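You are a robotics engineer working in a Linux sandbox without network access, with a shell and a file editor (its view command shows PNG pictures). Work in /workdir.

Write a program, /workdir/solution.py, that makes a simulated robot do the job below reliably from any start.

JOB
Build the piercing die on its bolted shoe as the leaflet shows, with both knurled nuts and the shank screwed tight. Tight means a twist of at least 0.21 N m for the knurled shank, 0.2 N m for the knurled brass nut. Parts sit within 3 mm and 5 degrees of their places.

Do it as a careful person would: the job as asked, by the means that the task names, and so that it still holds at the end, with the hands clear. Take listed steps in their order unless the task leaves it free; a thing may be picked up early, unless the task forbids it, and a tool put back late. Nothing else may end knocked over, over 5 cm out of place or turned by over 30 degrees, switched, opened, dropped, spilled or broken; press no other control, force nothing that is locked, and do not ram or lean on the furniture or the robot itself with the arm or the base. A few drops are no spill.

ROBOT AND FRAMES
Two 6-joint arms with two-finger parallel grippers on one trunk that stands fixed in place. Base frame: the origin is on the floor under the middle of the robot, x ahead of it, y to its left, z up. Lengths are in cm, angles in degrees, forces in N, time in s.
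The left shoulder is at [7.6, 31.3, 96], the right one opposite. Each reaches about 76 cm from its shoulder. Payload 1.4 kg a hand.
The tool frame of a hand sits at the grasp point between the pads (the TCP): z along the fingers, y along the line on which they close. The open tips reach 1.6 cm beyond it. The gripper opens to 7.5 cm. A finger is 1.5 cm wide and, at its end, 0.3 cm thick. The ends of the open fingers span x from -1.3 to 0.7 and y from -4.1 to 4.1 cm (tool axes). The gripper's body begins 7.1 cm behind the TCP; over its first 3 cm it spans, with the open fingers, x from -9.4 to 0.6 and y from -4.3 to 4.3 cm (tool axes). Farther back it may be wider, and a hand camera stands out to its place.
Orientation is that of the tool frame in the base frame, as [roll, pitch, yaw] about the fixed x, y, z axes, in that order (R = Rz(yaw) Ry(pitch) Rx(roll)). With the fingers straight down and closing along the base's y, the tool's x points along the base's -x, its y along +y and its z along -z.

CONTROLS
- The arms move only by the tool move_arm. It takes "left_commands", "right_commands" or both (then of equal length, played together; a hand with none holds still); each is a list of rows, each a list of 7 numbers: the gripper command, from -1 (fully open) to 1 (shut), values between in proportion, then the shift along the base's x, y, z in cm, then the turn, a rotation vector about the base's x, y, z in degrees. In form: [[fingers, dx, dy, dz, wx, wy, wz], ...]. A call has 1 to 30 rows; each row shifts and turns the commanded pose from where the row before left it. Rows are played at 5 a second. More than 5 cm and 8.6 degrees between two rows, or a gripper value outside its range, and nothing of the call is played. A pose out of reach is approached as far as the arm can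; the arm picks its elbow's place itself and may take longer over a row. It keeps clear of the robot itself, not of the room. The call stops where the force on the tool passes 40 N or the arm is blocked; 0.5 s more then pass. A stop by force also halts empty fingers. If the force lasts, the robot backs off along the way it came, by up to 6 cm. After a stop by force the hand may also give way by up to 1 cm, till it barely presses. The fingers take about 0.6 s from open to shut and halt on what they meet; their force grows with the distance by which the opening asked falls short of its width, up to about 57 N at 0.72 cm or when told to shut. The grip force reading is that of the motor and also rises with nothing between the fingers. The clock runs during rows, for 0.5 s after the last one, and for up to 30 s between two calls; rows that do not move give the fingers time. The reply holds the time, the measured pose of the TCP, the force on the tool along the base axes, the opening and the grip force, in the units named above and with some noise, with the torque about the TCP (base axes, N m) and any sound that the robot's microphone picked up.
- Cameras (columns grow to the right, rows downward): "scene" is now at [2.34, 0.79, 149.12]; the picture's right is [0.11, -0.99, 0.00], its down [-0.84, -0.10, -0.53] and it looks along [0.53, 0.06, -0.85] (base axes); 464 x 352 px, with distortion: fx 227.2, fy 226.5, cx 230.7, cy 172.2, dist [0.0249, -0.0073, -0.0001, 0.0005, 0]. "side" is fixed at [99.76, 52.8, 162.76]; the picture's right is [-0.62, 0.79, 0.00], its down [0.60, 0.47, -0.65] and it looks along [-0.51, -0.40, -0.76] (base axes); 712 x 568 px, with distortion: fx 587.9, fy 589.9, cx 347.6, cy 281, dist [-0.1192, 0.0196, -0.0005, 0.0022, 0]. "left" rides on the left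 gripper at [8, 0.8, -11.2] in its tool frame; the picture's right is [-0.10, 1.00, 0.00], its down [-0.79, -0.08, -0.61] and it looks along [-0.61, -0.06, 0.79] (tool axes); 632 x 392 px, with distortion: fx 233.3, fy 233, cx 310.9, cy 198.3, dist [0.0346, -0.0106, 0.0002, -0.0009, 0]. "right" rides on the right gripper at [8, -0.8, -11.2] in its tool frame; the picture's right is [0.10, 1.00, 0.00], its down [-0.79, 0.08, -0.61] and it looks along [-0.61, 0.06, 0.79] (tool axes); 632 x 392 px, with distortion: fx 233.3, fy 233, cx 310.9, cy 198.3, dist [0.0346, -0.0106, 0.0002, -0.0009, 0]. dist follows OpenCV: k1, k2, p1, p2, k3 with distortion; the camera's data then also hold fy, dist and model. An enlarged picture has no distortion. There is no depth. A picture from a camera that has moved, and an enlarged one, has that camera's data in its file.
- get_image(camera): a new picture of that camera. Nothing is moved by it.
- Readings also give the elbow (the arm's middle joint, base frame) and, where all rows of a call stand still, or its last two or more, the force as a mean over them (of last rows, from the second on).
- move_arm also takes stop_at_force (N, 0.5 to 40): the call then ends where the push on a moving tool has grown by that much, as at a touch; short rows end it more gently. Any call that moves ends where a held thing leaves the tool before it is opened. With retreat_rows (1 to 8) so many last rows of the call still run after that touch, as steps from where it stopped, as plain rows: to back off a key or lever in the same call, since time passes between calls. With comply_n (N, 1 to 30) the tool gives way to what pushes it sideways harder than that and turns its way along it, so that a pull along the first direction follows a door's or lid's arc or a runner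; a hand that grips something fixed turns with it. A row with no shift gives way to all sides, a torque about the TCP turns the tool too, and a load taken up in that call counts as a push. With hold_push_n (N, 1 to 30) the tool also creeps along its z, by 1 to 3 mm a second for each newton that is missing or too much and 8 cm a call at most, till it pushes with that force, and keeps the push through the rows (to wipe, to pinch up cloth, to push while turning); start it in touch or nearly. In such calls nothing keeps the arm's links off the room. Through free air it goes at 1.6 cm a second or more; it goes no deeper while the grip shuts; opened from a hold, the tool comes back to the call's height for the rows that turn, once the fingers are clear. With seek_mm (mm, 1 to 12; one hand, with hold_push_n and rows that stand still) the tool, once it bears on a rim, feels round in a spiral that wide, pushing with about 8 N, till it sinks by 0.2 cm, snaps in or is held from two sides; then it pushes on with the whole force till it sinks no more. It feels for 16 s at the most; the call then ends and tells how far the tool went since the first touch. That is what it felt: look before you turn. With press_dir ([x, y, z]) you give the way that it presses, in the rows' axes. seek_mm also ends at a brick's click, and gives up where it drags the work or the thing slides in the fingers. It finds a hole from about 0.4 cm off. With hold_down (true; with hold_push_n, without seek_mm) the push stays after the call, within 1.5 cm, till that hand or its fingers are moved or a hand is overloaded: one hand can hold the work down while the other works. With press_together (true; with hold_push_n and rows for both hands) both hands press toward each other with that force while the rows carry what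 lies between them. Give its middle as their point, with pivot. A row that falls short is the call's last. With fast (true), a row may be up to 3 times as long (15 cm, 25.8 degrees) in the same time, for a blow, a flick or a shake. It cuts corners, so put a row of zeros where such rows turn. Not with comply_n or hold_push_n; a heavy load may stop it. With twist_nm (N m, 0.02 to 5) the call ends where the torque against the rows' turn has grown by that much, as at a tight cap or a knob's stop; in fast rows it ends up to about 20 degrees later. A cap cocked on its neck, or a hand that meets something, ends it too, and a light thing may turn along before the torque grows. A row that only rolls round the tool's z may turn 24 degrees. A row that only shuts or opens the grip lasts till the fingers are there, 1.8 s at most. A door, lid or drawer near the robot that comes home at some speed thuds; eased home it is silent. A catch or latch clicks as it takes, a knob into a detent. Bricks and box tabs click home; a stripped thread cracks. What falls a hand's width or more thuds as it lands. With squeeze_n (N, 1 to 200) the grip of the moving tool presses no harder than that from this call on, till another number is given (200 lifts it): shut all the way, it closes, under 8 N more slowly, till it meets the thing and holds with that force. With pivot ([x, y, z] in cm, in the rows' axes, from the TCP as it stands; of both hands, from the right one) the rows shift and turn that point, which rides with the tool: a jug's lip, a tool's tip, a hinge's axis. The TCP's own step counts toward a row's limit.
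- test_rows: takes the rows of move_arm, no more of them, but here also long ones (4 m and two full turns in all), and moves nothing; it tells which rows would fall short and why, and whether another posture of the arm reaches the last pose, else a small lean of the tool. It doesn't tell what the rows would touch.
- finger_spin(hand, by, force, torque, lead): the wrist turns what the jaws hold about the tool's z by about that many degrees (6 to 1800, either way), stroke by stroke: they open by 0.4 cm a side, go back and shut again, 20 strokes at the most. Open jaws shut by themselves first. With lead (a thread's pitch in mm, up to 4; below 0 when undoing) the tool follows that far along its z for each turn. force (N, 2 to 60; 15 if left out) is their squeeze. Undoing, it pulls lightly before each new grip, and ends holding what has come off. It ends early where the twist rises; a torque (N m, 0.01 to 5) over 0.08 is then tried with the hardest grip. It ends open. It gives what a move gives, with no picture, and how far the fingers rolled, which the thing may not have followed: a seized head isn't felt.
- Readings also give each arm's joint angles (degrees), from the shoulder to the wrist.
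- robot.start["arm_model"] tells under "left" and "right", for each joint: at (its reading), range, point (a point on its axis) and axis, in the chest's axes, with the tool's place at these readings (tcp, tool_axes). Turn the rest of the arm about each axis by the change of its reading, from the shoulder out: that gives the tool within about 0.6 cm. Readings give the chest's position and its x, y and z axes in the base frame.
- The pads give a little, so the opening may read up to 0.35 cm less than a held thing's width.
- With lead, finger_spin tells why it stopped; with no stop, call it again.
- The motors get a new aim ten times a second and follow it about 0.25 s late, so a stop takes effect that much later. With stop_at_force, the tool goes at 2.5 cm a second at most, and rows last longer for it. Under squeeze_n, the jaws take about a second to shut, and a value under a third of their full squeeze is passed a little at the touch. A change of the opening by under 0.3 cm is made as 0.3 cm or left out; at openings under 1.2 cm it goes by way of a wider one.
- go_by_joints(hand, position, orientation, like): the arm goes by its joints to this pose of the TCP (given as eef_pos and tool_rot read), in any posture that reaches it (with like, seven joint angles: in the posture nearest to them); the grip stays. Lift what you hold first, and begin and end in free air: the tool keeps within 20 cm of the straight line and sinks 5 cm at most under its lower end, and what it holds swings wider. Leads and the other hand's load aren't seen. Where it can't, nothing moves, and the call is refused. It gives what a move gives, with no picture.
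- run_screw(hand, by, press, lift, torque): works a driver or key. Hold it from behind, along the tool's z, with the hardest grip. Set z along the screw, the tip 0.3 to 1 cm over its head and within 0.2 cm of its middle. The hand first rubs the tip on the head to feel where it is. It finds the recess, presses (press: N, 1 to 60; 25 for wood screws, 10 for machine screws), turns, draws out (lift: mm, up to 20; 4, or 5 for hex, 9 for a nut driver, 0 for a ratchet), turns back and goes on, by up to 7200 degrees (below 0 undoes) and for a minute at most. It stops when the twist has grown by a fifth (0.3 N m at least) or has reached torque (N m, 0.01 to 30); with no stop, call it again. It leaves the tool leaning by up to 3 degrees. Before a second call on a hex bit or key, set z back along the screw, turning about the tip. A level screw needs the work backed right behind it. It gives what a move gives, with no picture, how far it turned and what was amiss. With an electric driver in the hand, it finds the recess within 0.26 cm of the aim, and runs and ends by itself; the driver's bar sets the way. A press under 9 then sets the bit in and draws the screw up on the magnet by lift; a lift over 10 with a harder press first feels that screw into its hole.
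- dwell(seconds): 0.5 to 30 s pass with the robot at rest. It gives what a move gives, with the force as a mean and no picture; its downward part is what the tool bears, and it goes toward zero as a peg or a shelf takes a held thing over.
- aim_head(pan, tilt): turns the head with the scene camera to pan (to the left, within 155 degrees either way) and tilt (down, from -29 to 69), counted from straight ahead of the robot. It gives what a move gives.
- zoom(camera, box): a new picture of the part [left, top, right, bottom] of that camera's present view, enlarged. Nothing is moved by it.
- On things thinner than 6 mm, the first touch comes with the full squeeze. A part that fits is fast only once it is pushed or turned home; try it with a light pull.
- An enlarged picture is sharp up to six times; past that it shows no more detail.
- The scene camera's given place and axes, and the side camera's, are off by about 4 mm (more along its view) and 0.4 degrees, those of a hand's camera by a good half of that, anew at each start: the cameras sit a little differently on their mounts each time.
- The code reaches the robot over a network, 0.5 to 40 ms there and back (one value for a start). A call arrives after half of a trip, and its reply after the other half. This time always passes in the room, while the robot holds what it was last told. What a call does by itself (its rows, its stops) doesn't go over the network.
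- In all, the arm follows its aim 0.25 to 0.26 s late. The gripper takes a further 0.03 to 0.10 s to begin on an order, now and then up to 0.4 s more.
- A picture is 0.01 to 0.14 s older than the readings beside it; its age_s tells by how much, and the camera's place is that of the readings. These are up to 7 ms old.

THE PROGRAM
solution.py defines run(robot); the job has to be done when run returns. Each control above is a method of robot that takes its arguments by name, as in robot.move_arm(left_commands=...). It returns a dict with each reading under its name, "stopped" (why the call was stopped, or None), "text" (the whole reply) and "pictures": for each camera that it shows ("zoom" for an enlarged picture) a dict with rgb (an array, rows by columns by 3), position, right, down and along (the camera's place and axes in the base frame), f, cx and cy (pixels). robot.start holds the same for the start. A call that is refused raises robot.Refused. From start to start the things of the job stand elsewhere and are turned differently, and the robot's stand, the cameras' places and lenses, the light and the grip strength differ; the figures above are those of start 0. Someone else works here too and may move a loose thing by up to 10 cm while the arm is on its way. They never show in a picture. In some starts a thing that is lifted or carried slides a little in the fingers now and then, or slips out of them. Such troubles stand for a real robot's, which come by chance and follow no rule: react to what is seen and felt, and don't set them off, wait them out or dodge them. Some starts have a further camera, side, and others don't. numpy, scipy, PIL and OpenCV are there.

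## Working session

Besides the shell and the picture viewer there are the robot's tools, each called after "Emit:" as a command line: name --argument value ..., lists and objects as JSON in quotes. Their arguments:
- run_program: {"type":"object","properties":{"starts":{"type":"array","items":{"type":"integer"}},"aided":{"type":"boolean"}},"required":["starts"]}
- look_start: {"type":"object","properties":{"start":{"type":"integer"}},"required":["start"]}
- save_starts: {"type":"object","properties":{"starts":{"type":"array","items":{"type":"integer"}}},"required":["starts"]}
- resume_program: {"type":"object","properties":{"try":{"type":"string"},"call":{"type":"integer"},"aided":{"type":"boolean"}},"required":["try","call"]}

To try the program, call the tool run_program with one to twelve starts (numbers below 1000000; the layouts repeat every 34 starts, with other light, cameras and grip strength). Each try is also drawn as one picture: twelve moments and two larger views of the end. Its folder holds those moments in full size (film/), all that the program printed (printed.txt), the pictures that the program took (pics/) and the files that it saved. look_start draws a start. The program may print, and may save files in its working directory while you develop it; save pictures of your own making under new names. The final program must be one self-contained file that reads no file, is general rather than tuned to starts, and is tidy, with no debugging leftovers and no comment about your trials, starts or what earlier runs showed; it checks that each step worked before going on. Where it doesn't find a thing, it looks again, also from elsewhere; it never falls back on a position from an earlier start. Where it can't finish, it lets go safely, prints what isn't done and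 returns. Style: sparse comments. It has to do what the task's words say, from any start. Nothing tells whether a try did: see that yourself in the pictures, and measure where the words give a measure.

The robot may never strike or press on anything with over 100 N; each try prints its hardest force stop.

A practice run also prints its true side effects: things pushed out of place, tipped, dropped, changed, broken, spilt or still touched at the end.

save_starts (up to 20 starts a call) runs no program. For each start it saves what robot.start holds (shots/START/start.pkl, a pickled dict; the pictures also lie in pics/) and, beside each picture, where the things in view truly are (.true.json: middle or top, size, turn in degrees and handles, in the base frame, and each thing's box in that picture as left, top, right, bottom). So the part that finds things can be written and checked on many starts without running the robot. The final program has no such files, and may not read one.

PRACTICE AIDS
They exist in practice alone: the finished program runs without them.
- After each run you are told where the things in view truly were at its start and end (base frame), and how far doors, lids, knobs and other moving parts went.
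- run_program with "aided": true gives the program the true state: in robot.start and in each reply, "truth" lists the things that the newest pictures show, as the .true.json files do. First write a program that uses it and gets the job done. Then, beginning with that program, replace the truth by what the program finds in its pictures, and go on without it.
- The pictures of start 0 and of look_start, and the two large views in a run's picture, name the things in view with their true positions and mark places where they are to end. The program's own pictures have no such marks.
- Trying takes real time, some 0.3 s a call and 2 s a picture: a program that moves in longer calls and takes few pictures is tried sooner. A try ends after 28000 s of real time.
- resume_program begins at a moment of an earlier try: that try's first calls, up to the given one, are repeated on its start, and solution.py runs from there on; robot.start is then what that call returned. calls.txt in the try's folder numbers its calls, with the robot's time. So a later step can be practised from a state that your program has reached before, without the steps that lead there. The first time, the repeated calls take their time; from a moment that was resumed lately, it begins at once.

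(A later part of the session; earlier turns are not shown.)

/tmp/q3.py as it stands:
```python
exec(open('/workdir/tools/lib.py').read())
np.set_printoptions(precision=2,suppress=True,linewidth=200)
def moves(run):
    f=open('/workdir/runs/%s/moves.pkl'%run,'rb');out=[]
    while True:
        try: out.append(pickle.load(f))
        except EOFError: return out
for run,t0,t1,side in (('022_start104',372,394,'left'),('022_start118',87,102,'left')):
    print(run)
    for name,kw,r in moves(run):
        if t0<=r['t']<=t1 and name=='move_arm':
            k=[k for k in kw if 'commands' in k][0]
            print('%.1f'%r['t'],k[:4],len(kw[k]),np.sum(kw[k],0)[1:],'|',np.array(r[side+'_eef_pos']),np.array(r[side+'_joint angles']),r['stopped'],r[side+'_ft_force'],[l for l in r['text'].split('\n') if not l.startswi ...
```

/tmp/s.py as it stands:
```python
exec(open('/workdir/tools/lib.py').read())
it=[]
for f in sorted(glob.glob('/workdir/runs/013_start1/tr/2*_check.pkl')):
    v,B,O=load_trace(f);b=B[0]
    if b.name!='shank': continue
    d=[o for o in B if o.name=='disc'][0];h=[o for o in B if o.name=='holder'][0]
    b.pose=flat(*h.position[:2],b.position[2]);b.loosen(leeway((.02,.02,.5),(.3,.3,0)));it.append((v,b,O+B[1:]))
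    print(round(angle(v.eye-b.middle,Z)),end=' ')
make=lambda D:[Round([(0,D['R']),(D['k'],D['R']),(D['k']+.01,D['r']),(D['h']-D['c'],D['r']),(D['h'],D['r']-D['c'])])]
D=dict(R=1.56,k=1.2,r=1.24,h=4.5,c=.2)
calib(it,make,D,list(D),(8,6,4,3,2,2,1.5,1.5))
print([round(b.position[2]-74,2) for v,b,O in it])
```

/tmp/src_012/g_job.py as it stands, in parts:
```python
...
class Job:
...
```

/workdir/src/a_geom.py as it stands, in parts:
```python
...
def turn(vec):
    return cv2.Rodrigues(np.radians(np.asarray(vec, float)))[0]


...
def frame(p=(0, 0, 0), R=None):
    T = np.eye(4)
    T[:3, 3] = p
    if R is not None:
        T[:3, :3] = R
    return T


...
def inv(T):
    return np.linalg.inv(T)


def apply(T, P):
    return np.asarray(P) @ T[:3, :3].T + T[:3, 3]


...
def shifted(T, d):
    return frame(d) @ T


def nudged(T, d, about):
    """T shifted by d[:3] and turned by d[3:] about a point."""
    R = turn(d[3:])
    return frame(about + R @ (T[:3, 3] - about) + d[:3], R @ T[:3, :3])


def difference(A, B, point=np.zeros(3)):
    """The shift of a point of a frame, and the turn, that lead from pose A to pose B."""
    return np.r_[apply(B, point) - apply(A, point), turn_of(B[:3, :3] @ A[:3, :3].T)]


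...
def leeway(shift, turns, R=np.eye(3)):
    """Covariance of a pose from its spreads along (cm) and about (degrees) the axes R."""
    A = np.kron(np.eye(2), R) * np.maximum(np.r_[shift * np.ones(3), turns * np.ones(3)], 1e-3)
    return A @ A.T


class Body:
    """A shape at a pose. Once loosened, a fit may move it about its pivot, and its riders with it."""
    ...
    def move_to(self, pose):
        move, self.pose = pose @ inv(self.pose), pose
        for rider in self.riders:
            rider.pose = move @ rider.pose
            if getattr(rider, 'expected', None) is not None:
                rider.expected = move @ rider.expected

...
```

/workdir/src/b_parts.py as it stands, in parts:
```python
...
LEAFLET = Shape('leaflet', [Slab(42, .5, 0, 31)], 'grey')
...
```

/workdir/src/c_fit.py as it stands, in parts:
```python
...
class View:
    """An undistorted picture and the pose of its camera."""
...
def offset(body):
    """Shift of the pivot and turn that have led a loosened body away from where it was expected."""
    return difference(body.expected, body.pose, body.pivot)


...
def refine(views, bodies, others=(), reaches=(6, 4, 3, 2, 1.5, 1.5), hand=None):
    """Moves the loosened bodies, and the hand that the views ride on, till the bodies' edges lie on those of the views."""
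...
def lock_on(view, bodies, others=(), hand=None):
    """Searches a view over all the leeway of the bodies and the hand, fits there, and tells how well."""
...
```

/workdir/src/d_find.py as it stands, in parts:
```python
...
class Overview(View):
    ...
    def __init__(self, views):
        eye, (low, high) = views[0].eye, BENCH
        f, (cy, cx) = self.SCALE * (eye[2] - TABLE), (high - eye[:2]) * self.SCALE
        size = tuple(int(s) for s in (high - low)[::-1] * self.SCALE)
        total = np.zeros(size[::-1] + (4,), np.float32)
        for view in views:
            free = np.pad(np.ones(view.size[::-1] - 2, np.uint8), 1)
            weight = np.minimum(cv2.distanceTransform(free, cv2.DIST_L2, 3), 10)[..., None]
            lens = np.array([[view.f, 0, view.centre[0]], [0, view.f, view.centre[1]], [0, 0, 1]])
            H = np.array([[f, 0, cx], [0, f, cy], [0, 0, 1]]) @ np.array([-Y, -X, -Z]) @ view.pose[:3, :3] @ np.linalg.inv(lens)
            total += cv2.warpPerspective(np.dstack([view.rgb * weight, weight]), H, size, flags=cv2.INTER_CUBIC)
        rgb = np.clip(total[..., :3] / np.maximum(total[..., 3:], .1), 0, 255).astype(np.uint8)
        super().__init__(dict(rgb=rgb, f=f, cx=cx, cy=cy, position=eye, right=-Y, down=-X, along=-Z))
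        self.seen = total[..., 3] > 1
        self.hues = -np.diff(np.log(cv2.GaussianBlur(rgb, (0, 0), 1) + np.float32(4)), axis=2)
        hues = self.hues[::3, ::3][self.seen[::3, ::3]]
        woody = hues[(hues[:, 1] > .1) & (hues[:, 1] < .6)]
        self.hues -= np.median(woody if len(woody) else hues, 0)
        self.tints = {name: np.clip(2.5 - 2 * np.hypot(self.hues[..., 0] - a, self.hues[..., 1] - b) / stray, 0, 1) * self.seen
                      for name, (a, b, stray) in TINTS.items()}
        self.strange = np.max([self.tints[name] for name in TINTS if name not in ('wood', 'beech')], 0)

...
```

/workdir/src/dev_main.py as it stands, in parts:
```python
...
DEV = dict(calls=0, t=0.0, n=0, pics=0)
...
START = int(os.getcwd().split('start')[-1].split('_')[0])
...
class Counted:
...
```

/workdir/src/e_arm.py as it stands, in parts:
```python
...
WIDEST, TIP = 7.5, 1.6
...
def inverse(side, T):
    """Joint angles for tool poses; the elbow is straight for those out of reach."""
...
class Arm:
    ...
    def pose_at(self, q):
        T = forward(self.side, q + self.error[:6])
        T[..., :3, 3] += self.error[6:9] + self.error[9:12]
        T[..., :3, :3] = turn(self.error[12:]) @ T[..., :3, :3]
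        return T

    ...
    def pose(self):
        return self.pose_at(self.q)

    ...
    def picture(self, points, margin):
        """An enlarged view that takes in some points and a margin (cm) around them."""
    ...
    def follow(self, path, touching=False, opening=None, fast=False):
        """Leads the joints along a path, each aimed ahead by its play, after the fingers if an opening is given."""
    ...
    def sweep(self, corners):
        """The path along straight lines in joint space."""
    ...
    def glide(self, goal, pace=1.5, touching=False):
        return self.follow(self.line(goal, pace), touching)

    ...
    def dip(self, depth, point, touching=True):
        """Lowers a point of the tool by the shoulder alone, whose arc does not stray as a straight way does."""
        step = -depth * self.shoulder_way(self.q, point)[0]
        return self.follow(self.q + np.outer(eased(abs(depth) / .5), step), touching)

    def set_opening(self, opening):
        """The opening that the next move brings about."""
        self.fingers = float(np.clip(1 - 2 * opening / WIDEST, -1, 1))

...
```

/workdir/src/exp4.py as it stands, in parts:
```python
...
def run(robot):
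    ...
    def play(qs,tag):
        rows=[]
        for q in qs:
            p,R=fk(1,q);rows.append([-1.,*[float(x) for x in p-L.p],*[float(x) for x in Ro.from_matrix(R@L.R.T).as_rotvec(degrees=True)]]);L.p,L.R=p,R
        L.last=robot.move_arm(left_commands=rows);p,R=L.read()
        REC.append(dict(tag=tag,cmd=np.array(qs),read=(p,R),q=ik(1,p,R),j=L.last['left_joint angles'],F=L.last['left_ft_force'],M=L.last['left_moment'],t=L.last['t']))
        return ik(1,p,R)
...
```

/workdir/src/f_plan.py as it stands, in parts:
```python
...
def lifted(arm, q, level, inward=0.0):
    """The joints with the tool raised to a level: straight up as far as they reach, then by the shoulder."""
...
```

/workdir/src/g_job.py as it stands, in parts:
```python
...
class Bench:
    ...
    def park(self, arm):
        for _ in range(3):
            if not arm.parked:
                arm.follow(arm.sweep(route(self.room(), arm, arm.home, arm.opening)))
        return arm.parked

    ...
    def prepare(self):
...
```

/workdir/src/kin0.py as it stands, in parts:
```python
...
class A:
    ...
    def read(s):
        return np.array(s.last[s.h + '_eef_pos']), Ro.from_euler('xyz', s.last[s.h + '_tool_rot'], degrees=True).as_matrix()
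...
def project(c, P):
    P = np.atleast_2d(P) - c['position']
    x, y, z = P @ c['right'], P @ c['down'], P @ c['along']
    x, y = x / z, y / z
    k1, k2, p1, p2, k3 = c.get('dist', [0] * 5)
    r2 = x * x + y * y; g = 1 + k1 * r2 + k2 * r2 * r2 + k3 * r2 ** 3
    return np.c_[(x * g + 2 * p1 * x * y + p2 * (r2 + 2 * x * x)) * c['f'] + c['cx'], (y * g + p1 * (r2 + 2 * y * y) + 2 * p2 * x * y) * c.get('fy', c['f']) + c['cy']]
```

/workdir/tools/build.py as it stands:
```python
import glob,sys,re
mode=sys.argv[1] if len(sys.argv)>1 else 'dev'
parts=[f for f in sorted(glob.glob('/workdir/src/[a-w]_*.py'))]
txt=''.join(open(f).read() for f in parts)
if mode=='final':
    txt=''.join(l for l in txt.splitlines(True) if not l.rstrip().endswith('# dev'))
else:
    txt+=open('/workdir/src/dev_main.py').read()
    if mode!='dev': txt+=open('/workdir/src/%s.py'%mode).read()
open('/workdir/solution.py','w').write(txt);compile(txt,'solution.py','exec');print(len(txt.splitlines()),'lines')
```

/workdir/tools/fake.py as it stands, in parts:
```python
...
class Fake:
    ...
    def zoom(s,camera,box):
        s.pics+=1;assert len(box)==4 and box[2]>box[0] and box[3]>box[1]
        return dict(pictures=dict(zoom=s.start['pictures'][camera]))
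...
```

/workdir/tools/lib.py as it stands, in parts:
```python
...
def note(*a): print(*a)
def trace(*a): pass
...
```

```bash
cd /workdir && cat > src/x_wait.py <<'EOF'


def probe(job, arm, bodies, point, tag):
    for wait in (0, .5, 2):
        if wait:
            arm.read(arm.robot.dwell(seconds=wait))
        view = arm.picture(point[None], 9)
        best = []
        for start in np.r_[np.zeros((1, 6)), np.random.default_rng(0).normal(size=(8, 6)) * np.repeat([1, 2], 3)]:
            view.pose = arm.pose @ arm.mount
            hand = arm.hand(view)
            hand.give = hand.give + leeway(1.2, 2.4)
            hand.move_to(nudged(arm.pose, start, arm.pose[:3, 3]))
            bs = [Body(b.shape, b.pose) for b in bodies]
            best.append((lock_on(view, bs, [hand], hand), offset(hand)))
            if best[-1][0] > .65: break
        s, o = max(best, key=lambda b: b[0])
        note('PROBE', tag, wait, '%.2f' % s, o, arm.motors, arm.reply['left_ft_force'])
        trace('probe', view, bs, hand)


def run(robot):
    robot = Counted(robot)
    try:
        job = Job(robot)
        job.prepare()
        arm = job.arms[0]
        job.park(job.arms[1])
        things = [b for b in job.things() if b.shape is not LEAFLET]
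        if START == 104:
            for q in ([18.42, 69.68, 20.48, 79.5, -15.29, 100.8], [20.11, 67.88, 25.49, 76.05, -20.75, 99.14], [20.11, 67.88, 25.49, 76.05, 0, 0]):
                job.park(arm)
                arm.set_opening(WIDEST)
                arm.follow(arm.sweep([arm.q, np.array(q)]))
                probe(job, arm, things, np.array([58, 37, 75.]), 'far')
        else:
            goal = np.array([-49.9, 53.8, 50.78, 41.68, -1.68, 1.08])
            for up in (8, 6, 10):
                arm.follow(arm.sweep([arm.q, lifted(arm, arm.q, 98), np.array([-5.38, 30.19, 82.79, 56.69, 28.95, 88.84])]))
                top = lifted(arm, goal, arm.pose_at(goal)[2, 3] + up)
                note('top', top)
                arm.follow(arm.sweep([arm.q, top, goal]))
                probe(job, arm, things, job.shoe.middle - 7 * Y, 'seat')
        job.park(arm)
    except Exception:
        traceback.print_exc(file=sys.stdout)
EOF
python3 tools/build.py x_wait
```

```text
2471 lines
```

Emit:
run_program --starts '[104,118]' --aided false

```text
start 104: the program ran to its end; ended at 116 s after 58 calls; force stops 0; side effects: none; picture: runs/023_start104/film.png
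truly, at the start (base frame, cm): black die block middle [42.4, 44.4, 74.8], turned -84.0 degrees; yellow stripper plate middle [36.7, 24.9, 74.4], turned -117.0 degrees; short locating pin middle [34.6, 24.2, 75.8], turned 15.0 degrees; red punch holder middle [35.1, -9.6, 76.2], turned -73.0 degrees; black backing disc middle [26.8, -41.4, 74.4], turned -7.0 degrees; guide pillar middle [53.9, 36.9, 80.0], turned -86.0 degrees; steel die button middle [24.7, 1.2, 74.8], turned 108.0 degrees; green spacer middle [49.6, 44.9, 74.5], turned 100.0 degrees; blue die spring middle [46.2, -16.6, 76.6], turned 109.0 degrees; brass guide bush middle [55.6, -50.2, 75.2], turned 29.0 degrees; piercing punch middle [54.5, 27.4, 77.2], turned -86.0 degrees; guide pillar middle [54.2, 31.9, 80.0], turned -86.0 degrees; steel die button middle [45.6, 18.7, 74.8], turned -39.0 degrees; green spacer middle [61.2, 39.0, 74.5], turned 97.0 degrees; blue die spring middle [50.0, -42.5, 76.6], turned 93.0 degrees; brass guide bush middle [51.9, -15.2, 75.2], turned 85.0 degrees
truly, at the end (base frame, cm): black die block middle [42.4, 44.4, 74.8], turned -84.0 degrees; yellow stripper plate middle [36.7, 24.9, 74.4], turned -117.0 degrees; short locating pin middle [34.6, 24.2, 75.8], turned 15.0 degrees; red punch holder middle [35.1, -9.6, 76.2], turned -73.0 degrees; black backing disc middle [26.8, -41.4, 74.4], turned -7.0 degrees; guide pillar middle [53.9, 36.9, 80.0], turned -86.0 degrees; steel die button middle [24.7, 1.2, 74.8], turned 108.0 degrees; green spacer middle [49.6, 44.9, 74.5], turned 100.0 degrees; blue die spring middle [46.2, -16.6, 76.6], turned 109.0 degrees; brass guide bush middle [55.6, -50.2, 75.2], turned 29.0 degrees; piercing punch middle [54.5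, 27.4, 77.2], turned -86.0 degrees; guide pillar middle [54.2, 31.9, 80.0], turned -86.0 degrees; steel die button middle [45.6, 18.7, 74.8], turned -39.0 degrees; green spacer middle [61.2, 39.0, 74.5], turned 97.0 degrees; blue die spring middle [50.0, -42.5, 76.6], turned 93.0 degrees; brass guide bush middle [51.9, -15.2, 75.2], turned 85.0 degrees

start 118: the program ran to its end; ended at 125 s after 60 calls; force stops 0; side effects: none; picture: runs/023_start118/film.png
truly, at the start (base frame, cm): black die block middle [35.1, -8.5, 74.8], turned 119.0 degrees; yellow stripper plate middle [31.6, 32.8, 74.4], turned 43.0 degrees; short locating pin middle [57.0, 39.3, 75.0], turned 61.0 degrees; red punch holder middle [37.9, -50.9, 76.2], turned 81.0 degrees; black backing disc middle [33.0, -26.2, 74.4], turned -2.0 degrees; guide pillar middle [50.1, 31.1, 80.0], turned -88.0 degrees; steel die button middle [43.4, 12.1, 74.8], turned 169.0 degrees; green spacer middle [29.1, 13.0, 74.5], turned 51.0 degrees; blue die spring middle [57.4, -6.2, 76.6], turned -72.0 degrees; brass guide bush middle [55.0, -12.5, 75.2], turned 99.0 degrees; piercing punch middle [50.4, 21.6, 77.2], turned -88.0 degrees; guide pillar middle [50.3, 26.1, 80.0], turned -88.0 degrees; steel die button middle [63.7, 33.3, 74.8], turned -169.0 degrees; green spacer middle [29.1, 21.6, 74.5], turned 97.0 degrees; blue die spring middle [52.7, -23.9, 76.6], turned 10.0 degrees; brass guide bush middle [42.0, -22.0, 75.2], turned 108.0 degrees
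truly, at the end (base frame, cm): black die block middle [35.1, -8.5, 74.8], turned 119.0 degrees; yellow stripper plate middle [31.6, 32.8, 74.4], turned 43.0 degrees; short locating pin middle [57.0, 39.3, 75.0], turned 61.0 degrees; red punch holder middle [37.9, -50.9, 76.2], turned 81.0 degrees; black backing disc middle [33.0, -26.2, 74.4], turned -2.0 degrees; guide pillar middle [50.1, 31.1, 80.0], turned -88.0 degrees; steel die button middle [43.4, 12.1, 74.8], turned 169.0 degrees; green spacer middle [29.1, 13.0, 74.5], turned 51.0 degrees; blue die spring middle [57.4, -6.2, 76.6], turned -72.0 degrees; brass guide bush middle [55.0, -12.5, 75.2], turned 99.0 degrees; piercing punch middle [50.4, 21.6, 77.2], turned -88.0 degrees; guide pillar middle [50.3, 26.1, 80.0], turned -88.0 degrees; steel die button middle [63.7, 33.3, 74.8], turned -169.0 degrees; green spacer middle [29.1, 21.6, 74.5], turned 97.0 degrees; blue die spring middle [52.7, -23.9, 76.6], turned 10.0 degrees; brass guide bush middle [42.0, -22.0, 75.2], turned 108.0 degrees
```

```bash
cd /workdir; for s in 104 118; do grep -A1 "PROBE\|top\|Trace\|Error" runs/023_start$s/log.txt | cut -c1-200 | grep -v "^--"; grep -c found runs/023_start$s/log.txt; done
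```

```text
39 63 PROBE far 0 0.75 [-1.09 -1.45 -3.02 -2.61  6.71 -0.08] [ 18.24  68.14  23.82  76.5  -14.98 100.6 ] [-13.9, -3.9, -2.0]
41 70 PROBE far 0.5 0.88 [ 0.56 -0.88 -0.08 -0.85  1.26  0.11] [ 18.12  69.05  25.84  76.97 -14.92 101.01] [-2.0, -0.4, -1.1]
43 73 PROBE far 2 0.88 [ 0.55 -0.9  -0.06 -0.83  1.18  0.09] [ 18.13  69.29  25.31  77.24 -15.02 101.02] [-1.3, 0.0, -1.8]
44 78       move [ 1 -1  1  1  1 -1] lag [ 0.08 -0.1   0.39 -1.28  0.3  -0.66] bias [-0.05  0.02 -0.13  0.69 -0.12  0.34] play [0.29 0.93 0.42 0.38 0.42 0.46] e 100 shift [ 0.   -0.12  0.08  0.1   0.1
46 82 PROBE far 0 0.72 [-1.18 -1.57 -3.18 -3.02  7.   -0.09] [ 20.04  69.76  21.9   75.98 -20.55  98.72] [-11.7, -3.8, -1.0]
48 88 PROBE far 0.5 0.86 [ 0.29 -1.07 -0.04 -0.98  1.13 -0.1 ] [ 19.99  69.94  21.61  76.48 -20.48  98.7 ] [-8.6, -3.2, -0.3]
50 91 PROBE far 2 0.86 [ 0.29 -1.09 -0.03 -1.02  1.2  -0.06] [ 19.99  69.69  22.17  76.08 -20.58  98.66] [-8.6, -3.2, -1.0]
51 96       move [ 1 -1  1  1  1 -1] lag [-0.32  0.6  -0.58  0.58  0.49  0.04] bias [ 0.32 -0.25  0.14 -0.16 -0.31 -0.08] play [0.28 0.9  0.42 0.38 0.45 0.47] e 101 shift [ 0.03 -0.11  0.05  0.09 -0. 
53 100 PROBE far 0 0.79 [-1.33 -1.71 -2.71 -2.92  6.52  0.06] [19.64 68.44 22.55 75.82  0.63  0.54] [-12.3, -4.5, 0.8]
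55 108 PROBE far 0.5 0.82 [ 0.36 -1.06 -0.14 -1.09 -0.42  0.02] [19.6  69.33 22.65 76.52  0.6   0.49] [-10.8, -3.1, 0.0]
57 112 PROBE far 2 0.82 [ 0.35 -1.06 -0.13 -1.06 -0.45  0.02] [19.58 69.55 22.21 76.74  0.6   0.51] [-9.6, -2.0, -0.4]
58 116       move [ 1 -1  1  1 -1 -1] lag [-0.46 -0.19  0.62 -0.72  0.52  1.1 ] bias [ 0.26  0.03 -0.23  0.31 -0.22 -0.55] play [0.27 0.89 0.41 0.37 0.42 0.43] e 99 shift [-0.   -0.12  0.12  0.13  0.1
22
38 65 top [-49.9   58.91  22.95  63.61  -1.68   1.08]
39 70       move [-1 -1  1 -1 -1 -1] lag [ 0.29 -0.42  0.53 -1.1   0.16  0.3 ] bias [-0.18  0.18  0.01  0.33 -0.17 -0.14] play [0.29 0.97 0.42 0.44 0.43 0.4 ] e 50 shift [ 0.05 -0.07  0.05 -0.03  0.05
40 70 PROBE seat 0 0.75 [ 0.84 -1.45  1.71 -0.8  -1.59  0.04] [-50.37  54.14  50.26  42.78  -1.93   0.73] [10.5, -14.3, 1.2]
42 73 PROBE seat 0.5 0.80 [-0.3  -0.16 -0.49  1.69  0.4  -0.04] [-50.39  54.27  50.9   42.    -1.92   0.74] [10.7, -12.2, 1.3]
44 77 PROBE seat 2 0.80 [-0.3  -0.16 -0.48  1.68  0.38  0.02] [-50.39  54.23  50.95  42.    -1.97   0.67] [9.0, -11.6, 1.3]
45 83       move [ 1 -1  1 -1  1  1] lag [-0.34  0.51 -0.86  1.24  0.19  0.05] bias [ 0.16 -0.09  0.2  -0.4  -0.13 -0.03] play [0.28 0.93 0.41 0.44 0.42 0.39] e 84 shift [ 0.01 -0.05 -0.01  0.1   0.17
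45 83 top [-49.9   56.68  31.64  57.94  -1.68   1.08]
46 89       move [-1 -1  1 -1 -1 -1] lag [ 0.25  0.63 -0.31  0.01 -0.05  0.18] bias [-0.14 -0.32  0.13 -0.15 -0.05 -0.13] play [0.28 0.91 0.41 0.44 0.42 0.39] e 51 shift [-0.   -0.04 -0.01  0.08  0.15
47 89 PROBE seat 0 0.74 [ 0.47 -1.06  1.29 -0.35 -1.21  0.15] [-50.33  53.11  51.09  41.67  -1.72   0.85] [10.1, -11.3, 1.6]
49 91 PROBE seat 0.5 0.79 [-0.3  -0.17 -0.5   1.77  0.48  0.02] [-50.36  53.13  51.57  41.37  -1.71   0.88] [8.3, -8.7, 1.1]
51 96 PROBE seat 2 0.79 [-0.29 -0.16 -0.5   1.7   0.4   0.01] [-50.39  53.18  51.47  41.52  -1.69   0.91] [7.4, -8.4, 1.7]
52 103       move [ 1 -1  1 -1  1  1] lag [-0.08 -0.35 -0.02  0.07 -0.15 -0.1 ] bias [-0.    0.03  0.09 -0.12  0.09 -0.  ] play [0.27 0.92 0.41 0.44 0.42 0.38] e 83 shift [ 0.01 -0.03 -0.02  0.08  0.1
52 103 top [-49.9   55.98  24.86  62.42  -1.68   1.08]
53 109       move [-1 -1  1 -1 -1 -1] lag [ 0.13 -0.46  0.71  0.19  0.25  0.03] bias [-0.12  0.2  -0.12 -0.23 -0.14 -0.02] play [0.27 0.94 0.42 0.43 0.41 0.38] e 50 shift [ 0.02 -0.06 -0.02  0.11  0.1
54 109 PROBE seat 0 0.72 [ 0.68 -1.2   1.86 -1.15 -1.79  0.26] [-50.2   54.19  50.08  41.49  -2.02   1.  ] [6.1, -5.1, 1.0]
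56 112 PROBE seat 0.5 0.78 [-0.27 -0.14 -0.5   1.7   0.34  0.05] [-50.25  54.16  50.46  41.64  -1.91   1.04] [8.8, -10.4, 1.1]
58 116 PROBE seat 2 0.79 [-0.26 -0.14 -0.51  1.72  0.34  0.05] [-50.28  54.07  50.61  41.58  -1.89   1.06] [8.2, -10.1, 1.3]
60 125       move [ 1 -1  1  1  1 -1] lag [ 0.02  0.19  0.38 -0.43 -0.54  0.41] bias [-0.11 -0.02 -0.22  0.12  0.35 -0.28] play [0.28 0.93 0.42 0.42 0.39 0.38] e 100 shift [-0.01 -0.06  0.02  0.08  0.
22
```

```bash
cd /workdir && cat > src/x_wait.py <<'EOF'


def probe(job, arm, bodies, point, tag, pad=9):
    shots, t0 = [], DEV['t']
    uv = arm.lens.project(apply(inv(arm.pose), point[None]))[0]
    size = arm.lens.size * .55
    corner = np.clip(uv - size / 2, 0, arm.lens.size - size)
    box = np.r_[corner, corner + size].round(1).tolist()
    for wait in (0, .1, .1, .2, .4, .8):
        time.sleep(wait)
        shots.append(arm.robot.zoom(camera=arm.name, box=box)['pictures']['zoom'])
    first = arm.motors
    arm.read(arm.robot.dwell(seconds=.5))
    shots.append(arm.robot.zoom(camera=arm.name, box=box)['pictures']['zoom'])
    note('PROBE', tag, first, arm.motors - first)
    poses = []
    for pic in shots[::-1]:
        view = View(pic)
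        best = []
        for start in np.r_[np.zeros((1, 6)), np.random.default_rng(0).normal(size=(8, 6)) * np.repeat([1, 2], 3)]:
            view.pose = arm.pose @ arm.mount
            hand = arm.hand(view)
            hand.give = hand.give + leeway(1.2, 2.4)
            hand.move_to(nudged(poses[-1] if poses else arm.pose, start, arm.pose[:3, 3]))
            bs = [Body(b.shape, b.pose) for b in bodies]
            s = lock_on(view, bs, [hand], hand)
            refine([view], bs, [hand], (3, 2, 1.5), hand)
            best.append((s, hand.pose))
            if s > .65: break
        s, T = max(best, key=lambda b: b[0])
        poses.append(T)
        note('  P %.2f' % s, 'age %.2f' % pic.get('age_s', -1), difference(poses[0], T), 'cam', np.array(pic['position']) - shots[-1]['position'])


def run(robot):
    robot = Counted(robot)
    try:
        job = Job(robot)
        job.prepare()
        arm = job.arms[0]
        job.park(job.arms[1])
        things = [b for b in job.things() if b.shape is not LEAFLET]
        if START == 104:
            for q in ([20.11, 67.88, 25.49, 76.05, -20.75, 99.14], [20.11, 60, 40, 66, 0, 0], [20.11, 48, 60, 52, 0, 0]):
                job.park(arm)
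                arm.set_opening(WIDEST)
                arm.follow(arm.sweep([arm.q, np.array(q)]))
                probe(job, arm, things, np.array([56, 34, 75.]), 'far')
            arm.glide(shifted(arm.pose, 3 * Z))
            probe(job, arm, things, np.array([56, 34, 75.]), 'up 3')
            arm.glide(shifted(arm.pose, -2.5 * Z), 2.5)
            probe(job, arm, things, np.array([56, 34, 75.]), 'down 2.5')
        else:
            goal = np.array([-49.9, 53.8, 50.78, 41.68, -1.68, 1.08])
            for goal, up in ((goal, 8), (np.array([-42, 42, 70, 40, 0, 0.]), 8)):
                arm.follow(arm.sweep([arm.q, lifted(arm, arm.q, 98), np.array([-5.38, 30.19, 82.79, 56.69, 28.95, 88.84])]))
                top = lifted(arm, goal, arm.pose_at(goal)[2, 3] + up)
                note('top', top)
                arm.follow(arm.sweep([arm.q, top, goal]))
                probe(job, arm, things, job.shoe.middle - 4 * Y, 'seat')
            arm.glide(shifted(arm.pose, -1 * Z), 1)
            probe(job, arm, things, job.shoe.middle - 4 * Y, 'down 1')
            arm.follow(arm.sweep([arm.q, arm.q + [.3, -.4, .8, -.4, 0, 0]]))
            probe(job, arm, things, job.shoe.middle - 4 * Y, 'trim')
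            arm.dip(-1.2, np.zeros(3))
            probe(job, arm, things, job.shoe.middle - 4 * Y, 'dip')
        job.park(arm)
    except Exception:
        traceback.print_exc(file=sys.stdout)
EOF
python3 tools/build.py x_wait
```

```text
2494 lines
```

Emit:
run_program --starts '[104,118]' --aided false

```text
start 104: the program ran to its end; ended at 114 s after 85 calls; force stops 0; side effects: none; picture: runs/024_start104/film.png
truly, at the start (base frame, cm): black die block middle [42.4, 44.4, 74.8], turned -84.0 degrees; yellow stripper plate middle [36.7, 24.9, 74.4], turned -117.0 degrees; short locating pin middle [34.6, 24.2, 75.8], turned 15.0 degrees; red punch holder middle [35.1, -9.6, 76.2], turned -73.0 degrees; black backing disc middle [26.8, -41.4, 74.4], turned -7.0 degrees; guide pillar middle [53.9, 36.9, 80.0], turned -86.0 degrees; steel die button middle [24.7, 1.2, 74.8], turned 108.0 degrees; green spacer middle [49.6, 44.9, 74.5], turned 100.0 degrees; blue die spring middle [46.2, -16.6, 76.6], turned 109.0 degrees; brass guide bush middle [55.6, -50.2, 75.2], turned 29.0 degrees; piercing punch middle [54.5, 27.4, 77.2], turned -86.0 degrees; guide pillar middle [54.2, 31.9, 80.0], turned -86.0 degrees; steel die button middle [45.6, 18.7, 74.8], turned -39.0 degrees; green spacer middle [61.2, 39.0, 74.5], turned 97.0 degrees; blue die spring middle [50.0, -42.5, 76.6], turned 93.0 degrees; brass guide bush middle [51.9, -15.2, 75.2], turned 85.0 degrees
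truly, at the end (base frame, cm): black die block middle [42.4, 44.4, 74.8], turned -84.0 degrees; yellow stripper plate middle [36.7, 24.9, 74.4], turned -117.0 degrees; short locating pin middle [34.6, 24.2, 75.8], turned 15.0 degrees; red punch holder middle [35.1, -9.6, 76.2], turned -73.0 degrees; black backing disc middle [26.8, -41.4, 74.4], turned -7.0 degrees; guide pillar middle [53.9, 36.9, 80.0], turned -86.0 degrees; steel die button middle [24.7, 1.2, 74.8], turned 108.0 degrees; green spacer middle [49.6, 44.9, 74.5], turned 100.0 degrees; blue die spring middle [46.2, -16.6, 76.6], turned 109.0 degrees; brass guide bush middle [55.6, -50.2, 75.2], turned 29.0 degrees; piercing punch middle [54.5, 27.4, 77.2], turned -86.0 degrees; guide pillar middle [54.2, 31.9, 80.0], turned -86.0 degrees; steel die button middle [45.6, 18.7, 74.8], turned -39.0 degrees; green spacer middle [61.2, 39.0, 74.5], turned 97.0 degrees; blue die spring middle [50.0, -42.5, 76.6], turned 93.0 degrees; brass guide bush middle [51.9, -15.2, 75.2], turned 85.0 degrees

start 118: the program ran to its end; ended at 126 s after 85 calls; force stops 0; side effects: none; picture: runs/024_start118/film.png
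truly, at the start (base frame, cm): black die block middle [35.1, -8.5, 74.8], turned 119.0 degrees; yellow stripper plate middle [31.6, 32.8, 74.4], turned 43.0 degrees; short locating pin middle [57.0, 39.3, 75.0], turned 61.0 degrees; red punch holder middle [37.9, -50.9, 76.2], turned 81.0 degrees; black backing disc middle [33.0, -26.2, 74.4], turned -2.0 degrees; guide pillar middle [50.1, 31.1, 80.0], turned -88.0 degrees; steel die button middle [43.4, 12.1, 74.8], turned 169.0 degrees; green spacer middle [29.1, 13.0, 74.5], turned 51.0 degrees; blue die spring middle [57.4, -6.2, 76.6], turned -72.0 degrees; brass guide bush middle [55.0, -12.5, 75.2], turned 99.0 degrees; piercing punch middle [50.4, 21.6, 77.2], turned -88.0 degrees; guide pillar middle [50.3, 26.1, 80.0], turned -88.0 degrees; steel die button middle [63.7, 33.3, 74.8], turned -169.0 degrees; green spacer middle [29.1, 21.6, 74.5], turned 97.0 degrees; blue die spring middle [52.7, -23.9, 76.6], turned 10.0 degrees; brass guide bush middle [42.0, -22.0, 75.2], turned 108.0 degrees
truly, at the end (base frame, cm): black die block middle [35.1, -8.5, 74.8], turned 119.0 degrees; yellow stripper plate middle [31.6, 32.8, 74.4], turned 43.0 degrees; short locating pin middle [57.0, 39.3, 75.0], turned 61.0 degrees; red punch holder middle [37.9, -50.9, 76.2], turned 81.0 degrees; black backing disc middle [33.0, -26.2, 74.4], turned -2.0 degrees; guide pillar middle [50.1, 31.1, 80.0], turned -88.0 degrees; steel die button middle [43.4, 12.1, 74.8], turned 169.0 degrees; green spacer middle [29.1, 13.0, 74.5], turned 51.0 degrees; blue die spring middle [57.4, -6.2, 76.6], turned -72.0 degrees; brass guide bush middle [55.0, -12.5, 75.2], turned 99.0 degrees; piercing punch middle [50.4, 21.6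, 77.2], turned -88.0 degrees; guide pillar middle [50.3, 26.1, 80.0], turned -88.0 degrees; steel die button middle [63.7, 33.3, 74.8], turned -169.0 degrees; green spacer middle [29.1, 21.6, 74.5], turned 97.0 degrees; blue die spring middle [52.7, -23.9, 76.6], turned 10.0 degrees; brass guide bush middle [42.0, -22.0, 75.2], turned 108.0 degrees
```

```bash
cd /workdir; for s in 104 118; do grep "PROBE\|top\|Trace\|Error\|  P " runs/024_start$s/log.txt | cut -d' ' -f3- | cut -c1-200; done; sed -n '38,48p' runs/024_start104/calls.txt
```

```text
PROBE far [ 19.95  68.42  24.77  75.33 -20.29  98.91] [-0.02  0.03 -0.09  0.35  0.08 -0.  ]
  P 0.86 age 0.03 [0. 0. 0. 0. 0. 0.] cam [0. 0. 0.]
  P 0.86 age 0.05 [-0.01  0.01 -0.01 -0.01  0.01  0.  ] cam [0. 0. 0.]
  P 0.86 age 0.03 [-0.03  0.   -0.06 -0.03  0.09  0.02] cam [ 0.    0.01 -0.02]
  P 0.86 age 0.04 [-0.58 -0.16 -1.23 -0.84  2.33  0.08] cam [-0.04 -0.04 -0.18]
  P 0.84 age 0.03 [-0.91 -0.27 -1.9  -1.34  3.61  0.1 ] cam [-0.04 -0.04 -0.18]
  P 0.84 age 0.04 [-1.08 -0.33 -2.31 -1.54  4.3   0.12] cam [-0.02 -0.04 -0.27]
  P 0.83 age 0.05 [-1.03 -0.31 -2.38 -1.51  4.22  0.12] cam [ 0.04 -0.03 -0.09]
PROBE far [19.86 60.88 39.1  65.21  0.43 -0.25] [-0.01  0.03 -0.03  0.    0.    0.01]
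  P 0.84 age 0.05 [0. 0. 0. 0. 0. 0.] cam [0. 0. 0.]
  P 0.84 age 0.04 [ 0.   -0.   -0.01 -0.01  0.01 -0.01] cam [0.   0.01 0.  ]
  P 0.84 age 0.04 [-0.01  0.01  0.   -0.01  0.    0.02] cam [0.   0.01 0.  ]
  P 0.84 age 0.05 [-0.01  0.01  0.   -0.    0.01  0.01] cam [ 0.    0.01 -0.01]
  P 0.84 age 0.03 [-0.    0.   -0.   -0.    0.01  0.  ] cam [0.   0.01 0.01]
  P 0.84 age 0.03 [-0.01  0.    0.   -0.    0.01  0.01] cam [-0.01  0.03  0.03]
  P 0.84 age 0.03 [-0.    0.   -0.   -0.01  0.01  0.01] cam [-0.01  0.01  0.01]
PROBE far [19.55 48.68 59.25 52.47  0.52  0.61] [-0.03  0.04 -0.05  0.01 -0.02 -0.07]
  P 0.85 age 0.04 [0. 0. 0. 0. 0. 0.] cam [0. 0. 0.]
  P 0.85 age 0.02 [-0.    0.   -0.   -0.01  0.01 -0.01] cam [-0.01  0.    0.  ]
  P 0.85 age 0.04 [-0.02  0.01  0.   -0.    0.01  0.01] cam [-0.01  0.    0.  ]
  P 0.85 age 0.04 [-0.02  0.01  0.   -0.    0.01  0.01] cam [-0.01  0.    0.  ]
  P 0.85 age 0.04 [-0.02  0.01  0.   -0.    0.02  0.02] cam [-0.01  0.    0.01]
  P 0.85 age 0.02 [-0.02  0.01  0.    0.    0.02  0.02] cam [-0.01  0.    0.02]
  P 0.85 age 0.02 [-0.02  0.03 -0.   -0.01  0.02  0.04] cam [-0.01  0.    0.01]
PROBE up 3 [19.72 48.37 52.87 58.76  0.4   0.55] [ 0.01 -0.1   0.12 -0.12 -0.   -0.01]
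  P 0.84 age 0.02 [0. 0. 0. 0. 0. 0.] cam [0. 0. 0.]
  P 0.85 age 0.02 [-0.01 -0.   -0.01  0.01  0.02  0.01] cam [0. 0. 0.]
  P 0.85 age 0.05 [-0.01 -0.   -0.02 -0.02  0.03 -0.  ] cam [ 0.    0.   -0.01]
  P 0.85 age 0.03 [-0.01 -0.01 -0.03 -0.02  0.04  0.01] cam [ 0.    0.   -0.02]
  P 0.85 age 0.03 [-0.02 -0.01 -0.03 -0.02  0.04  0.01] cam [-0.01  0.   -0.02]
  P 0.85 age 0.04 [-0.02 -0.01 -0.03 -0.01  0.03  0.01] cam [-0.01  0.   -0.02]
  P 0.85 age 0.04 [-0.01 -0.01 -0.04 -0.02  0.04 -0.  ] cam [-0.01  0.   -0.02]
PROBE down 2.5 [19.79 48.68 58.04 53.18  0.31  0.29] [-0.07 -0.03  0.16 -0.02 -0.01 -0.03]
  P 0.84 age 0.02 [0. 0. 0. 0. 0. 0.] cam [0. 0. 0.]
  P 0.85 age 0.02 [ 0.01  0.    0.01  0.   -0.03 -0.  ] cam [0.   0.   0.01]
  P 0.84 age 0.03 [ 0.01  0.    0.02  0.   -0.04 -0.01] cam [0.01 0.   0.02]
  P 0.84 age 0.04 [ 0.01  0.    0.02  0.   -0.05 -0.  ] cam [0.01 0.   0.02]
  P 0.84 age 0.04 [ 0.01  0.01  0.03  0.   -0.06 -0.  ] cam [ 0.02 -0.03  0.03]
  P 0.84 age 0.02 [ 0.04  0.01  0.06  0.04 -0.11 -0.01] cam [ 0.05 -0.05  0.04]
  P 0.83 age 0.03 [ 0.05  0.01  0.07  0.04 -0.11 -0.01] cam [0.02 0.06 0.04]
top [-49.9   58.43  23.9   63.14  -1.68   1.08]
PROBE seat [-50.41  54.3   50.82  42.54  -2.     0.94] [-0.05  0.13  0.33 -0.55  0.03  0.04]
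  P 0.86 age 0.09 [0. 0. 0. 0. 0. 0.] cam [0. 0. 0.]
  P 0.86 age 0.09 [ 0.01  0.   -0.    0.01  0.02  0.01] cam [0.01 0.   0.  ]
  P 0.82 age 0.08 [ 0.87 -1.01  1.9  -2.23 -1.9   0.09] cam [ 0.11 -0.09  0.15]
  P 0.76 age 0.07 [ 1.38 -1.65  3.29 -3.75 -3.29  0.16] cam [ 0.13 -0.11  0.2 ]
  P 0.79 age 0.09 [ 1.37 -1.55  2.9  -3.31 -2.76  0.04] cam [-0.18  0.23 -0.43]
  P 0.77 age 0.09 [ 1.39 -1.63  3.07 -3.24 -2.8   0.13] cam [-0.01  0.07 -0.16]
  P 0.78 age 0.07 [ 1.22 -1.45  2.81 -2.66 -2.34  0.15] cam [0.01 0.05 0.25]
top [-42.    41.69  52.29  58.03   0.    -0.  ]
PROBE seat [-42.32  43.08  69.41  40.81  -0.05   0.1 ] [-0.01  0.05 -0.07  0.12  0.    0.01]
  P 0.87 age 0.07 [0. 0. 0. 0. 0. 0.] cam [0. 0. 0.]
  P 0.87 age 0.07 [ 0.01  0.    0.01  0.   -0.01  0.01] cam [0. 0. 0.]
  P 0.87 age 0.08 [ 0.02  0.    0.01 -0.01 -0.01  0.  ] cam [0.01 0.   0.  ]
  P 0.87 age 0.07 [ 0.02  0.    0.02 -0.01 -0.02  0.01] cam [0.01 0.   0.01]
  P 0.87 age 0.08 [ 0.02  0.    0.02 -0.01 -0.03  0.01] cam [0.01 0.   0.01]
  P 0.87 age 0.07 [ 0.02  0.    0.02 -0.01 -0.03  0.01] cam [ 0.01 -0.01  0.01]
  P 0.87 age 0.06 [ 0.02  0.    0.02 -0.02 -0.03  0.01] cam [ 0.01 -0.01  0.  ]
PROBE down 1 [-42.15  43.22  71.04  38.54  -0.08   0.04] [-0.05 -0.03  0.1  -0.07  0.02  0.04]
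  P 0.87 age 0.06 [0. 0. 0. 0. 0. 0.] cam [0. 0. 0.]
  P 0.87 age 0.07 [ 0.01 -0.    0.01 -0.02 -0.01 -0.  ] cam [0.   0.   0.01]
  P 0.87 age 0.08 [ 0.01 -0.01  0.02 -0.02 -0.01 -0.  ] cam [0.   0.   0.02]
  P 0.87 age 0.08 [ 0.02 -0.01  0.02 -0.02 -0.01 -0.  ] cam [0.   0.   0.02]
  P 0.87 age 0.06 [ 0.01 -0.01  0.03 -0.02 -0.03  0.  ] cam [0.01 0.   0.02]
  P 0.87 age 0.09 [ 0.02 -0.01  0.03 -0.02 -0.02  0.  ] cam [0.01 0.   0.02]
  P 0.87 age 0.08 [ 0.02 -0.01  0.03 -0.03 -0.03  0.  ] cam [0.02 0.   0.01]
PROBE trim [-42.    42.8   71.59  38.21   0.05   0.09] [ 0.05  0.07 -0.13  0.16 -0.02 -0.05]
  P 0.87 age 0.07 [0. 0. 0. 0. 0. 0.] cam [0. 0. 0.]
  P 0.87 age 0.06 [-0.   -0.01 -0.01 -0.01  0.01 -0.02] cam [ 0.   -0.01 -0.01]
  P 0.87 age 0.06 [-0.01 -0.01 -0.01  0.    0.01 -0.02] cam [ 0.   -0.01 -0.01]
  P 0.87 age 0.09 [-0.01 -0.02 -0.01  0.01  0.01 -0.02] cam [ 0.   -0.01 -0.01]
  P 0.87 age 0.08 [-0.01 -0.02 -0.02  0.01  0.01 -0.03] cam [ 0.   -0.02 -0.01]
  P 0.87 age 0.08 [-0.01 -0.02 -0.01  0.01  0.   -0.03] cam [ 0.   -0.02 -0.01]
  P 0.87 age 0.08 [-0.01 -0.02 -0.07  0.05  0.07 -0.04] cam [-0.01 -0.03  0.01]
PROBE dip [-41.97  41.52  71.4   38.57   0.03   0.06] [ 0.01 -0.06  0.02 -0.06 -0.   -0.01]
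  P 0.87 age 0.07 [0. 0. 0. 0. 0. 0.] cam [0. 0. 0.]
  P 0.88 age 0.07 [-0.   -0.   -0.01  0.02  0.02 -0.  ] cam [ 0.    0.01 -0.01]
  P 0.87 age 0.09 [-0.    0.   -0.02  0.03  0.04 -0.  ] cam [-0.01  0.01 -0.02]
  P 0.88 age 0.07 [-0.    0.   -0.03  0.03  0.05 -0.01] cam [-0.01  0.01 -0.02]
  P 0.88 age 0.07 [-0.01  0.   -0.04  0.04  0.05 -0.01] cam [-0.01  0.01 -0.02]
  P 0.88 age 0.07 [-0.01  0.   -0.03  0.04  0.04 -0.  ] cam [-0.01  0.01 -0.02]
  P 0.87 age 0.10 [-0.01  0.   -0.04  0.04  0.04 -0.  ] cam [-0.01  0.01 -0.03]
38 62.1 s move_arm
39 62.2 s zoom
40 62.3 s zoom
41 62.4 s zoom
42 62.6 s zoom
43 63.1 s zoom
44 63.9 s zoom
45 64.9 s dwell
46 65.0 s zoom
47 72.5 s move_arm
48 76.6 s move_arm
```

```bash
cd /workdir; cat > /tmp/q7.py <<'EOF'
exec(open('/tmp/q3.py').read().split("for run,t0")[0])
def show(run,call):
    t=[float(l.split()[1]) for l in open('/workdir/runs/%s/calls.txt'%run) if l.split()[0].isdigit() and int(l.split()[0])<call and 'move_arm' in l][-1]
    ms=[m for m in moves(run)]
    i=min(range(len(ms)),key=lambda i:abs(ms[i][2]['t']-t));name,kw,r=ms[i]
    k=[k for k in kw if 'commands' in k][0];n=k.split('_')[0];side=1 if n=='left' else -1
    T=frame(r[n+'_eef_pos'],Rotation.from_euler('xyz',r[n+'_tool_rot'],degrees=True).as_matrix());qs=[inverse(side,T)]
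    for row in kw[k][::-1][:9]:
        T=frame(T[:3,3]-row[1:4],turn(-np.array(row[4:]))@T[:3,:3]);qs.append(inverse(side,T))
    print(run,call,'rows',len(kw[k]),'q',qs[0].round(),'e back',np.array(qs)[:,2].round(),r[n+'_ft_force'],r[n+'_joint angles'][2])
for a in (('017_start17',69),('018_start11',392),('019_start19',87),('020_start42',118),('021_start73',212),('021_start73',584),('021_start80',106),('022_start104',346),('022_start104',383),('022_start104',406),('022_start118',79),('017_start16',337)): show(*a)
EOF
python3 /tmp/q7.py
```

```text
017_start17 69 rows 16 q [-10.  67.  24.  58.  10.  16.] e back [24. 25. 27. 28. 30. 32. 33. 35. 37. 39.] [-11.0, 1.8, -2.3] 0.0
018_start11 392 rows 12 q [ 41.  62.  29.  69.  -7. -15.] e back [29. 33. 41. 48. 55. 61. 68. 75. 81. 88.] [-10.1, -9.1, -2.5] 0.0
019_start19 87 rows 23 q [-5. 67. 28. 52. 19. 27.] e back [28. 29. 32. 35. 38. 41. 44. 47. 50. 54.] [-0.2, -0.5, 0.0] 0.0
020_start42 118 rows 13 q [   0.   68.   27.   79.   10. -109.] e back [27. 28. 29. 32. 36. 40. 45. 49. 53. 57.] [-6.7, -0.3, -2.1] 0.0
021_start73 212 rows 6 q [-66.  64.  28.  64.  32.  61.] e back [28. 28. 29. 30. 32. 35. 37.] [0.7, 0.4, 0.5] 0.0
021_start73 584 rows 29 q [-29.  69.  27.  74. -11. 108.] e back [27. 27. 28. 30. 33. 36. 38. 41. 44. 47.] [10.1, -5.5, 0.9] 0.0
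021_start80 106 rows 24 q [-8. 71. 18. 68. 10. 20.] e back [18. 19. 20. 23. 27. 30. 34. 38. 41. 45.] [-7.1, 2.2, 0.7] 0.0
022_start104 346 rows 6 q [ 20.  71.  23.  78. -21.  99.] e back [23. 14. 14. 14. 14. 14. 14.] [-6.8, -3.0, -0.4] 0.0
022_start104 383 rows 19 q [ 18.  70.  20.  78. -15. 101.] e back [20. 21. 23. 26. 31. 35. 39. 43. 48. 52.] [-10.6, -3.0, -1.7] 0.0
022_start104 406 rows 19 q [ 20.  68.  25.  76. -21.  99.] e back [25. 26. 28. 31. 35. 39. 44. 48. 53. 57.] [-11.9, -3.7, -1.7] 0.0
022_start118 79 rows 30 q [-50.  54.  51.  42.  -2.   1.] e back [51. 47. 40. 34. 31. 31. 32. 32. 34. 36.] [12.4, -13.9, 1.2] 0.0
017_start16 337 rows 28 q [-49.  52.  53.  38.  -2.   0.] e back [53. 49. 40. 33. 27. 28. 29. 30. 32. 33.] [6.8, -8.2, 0.5] 0.0
```

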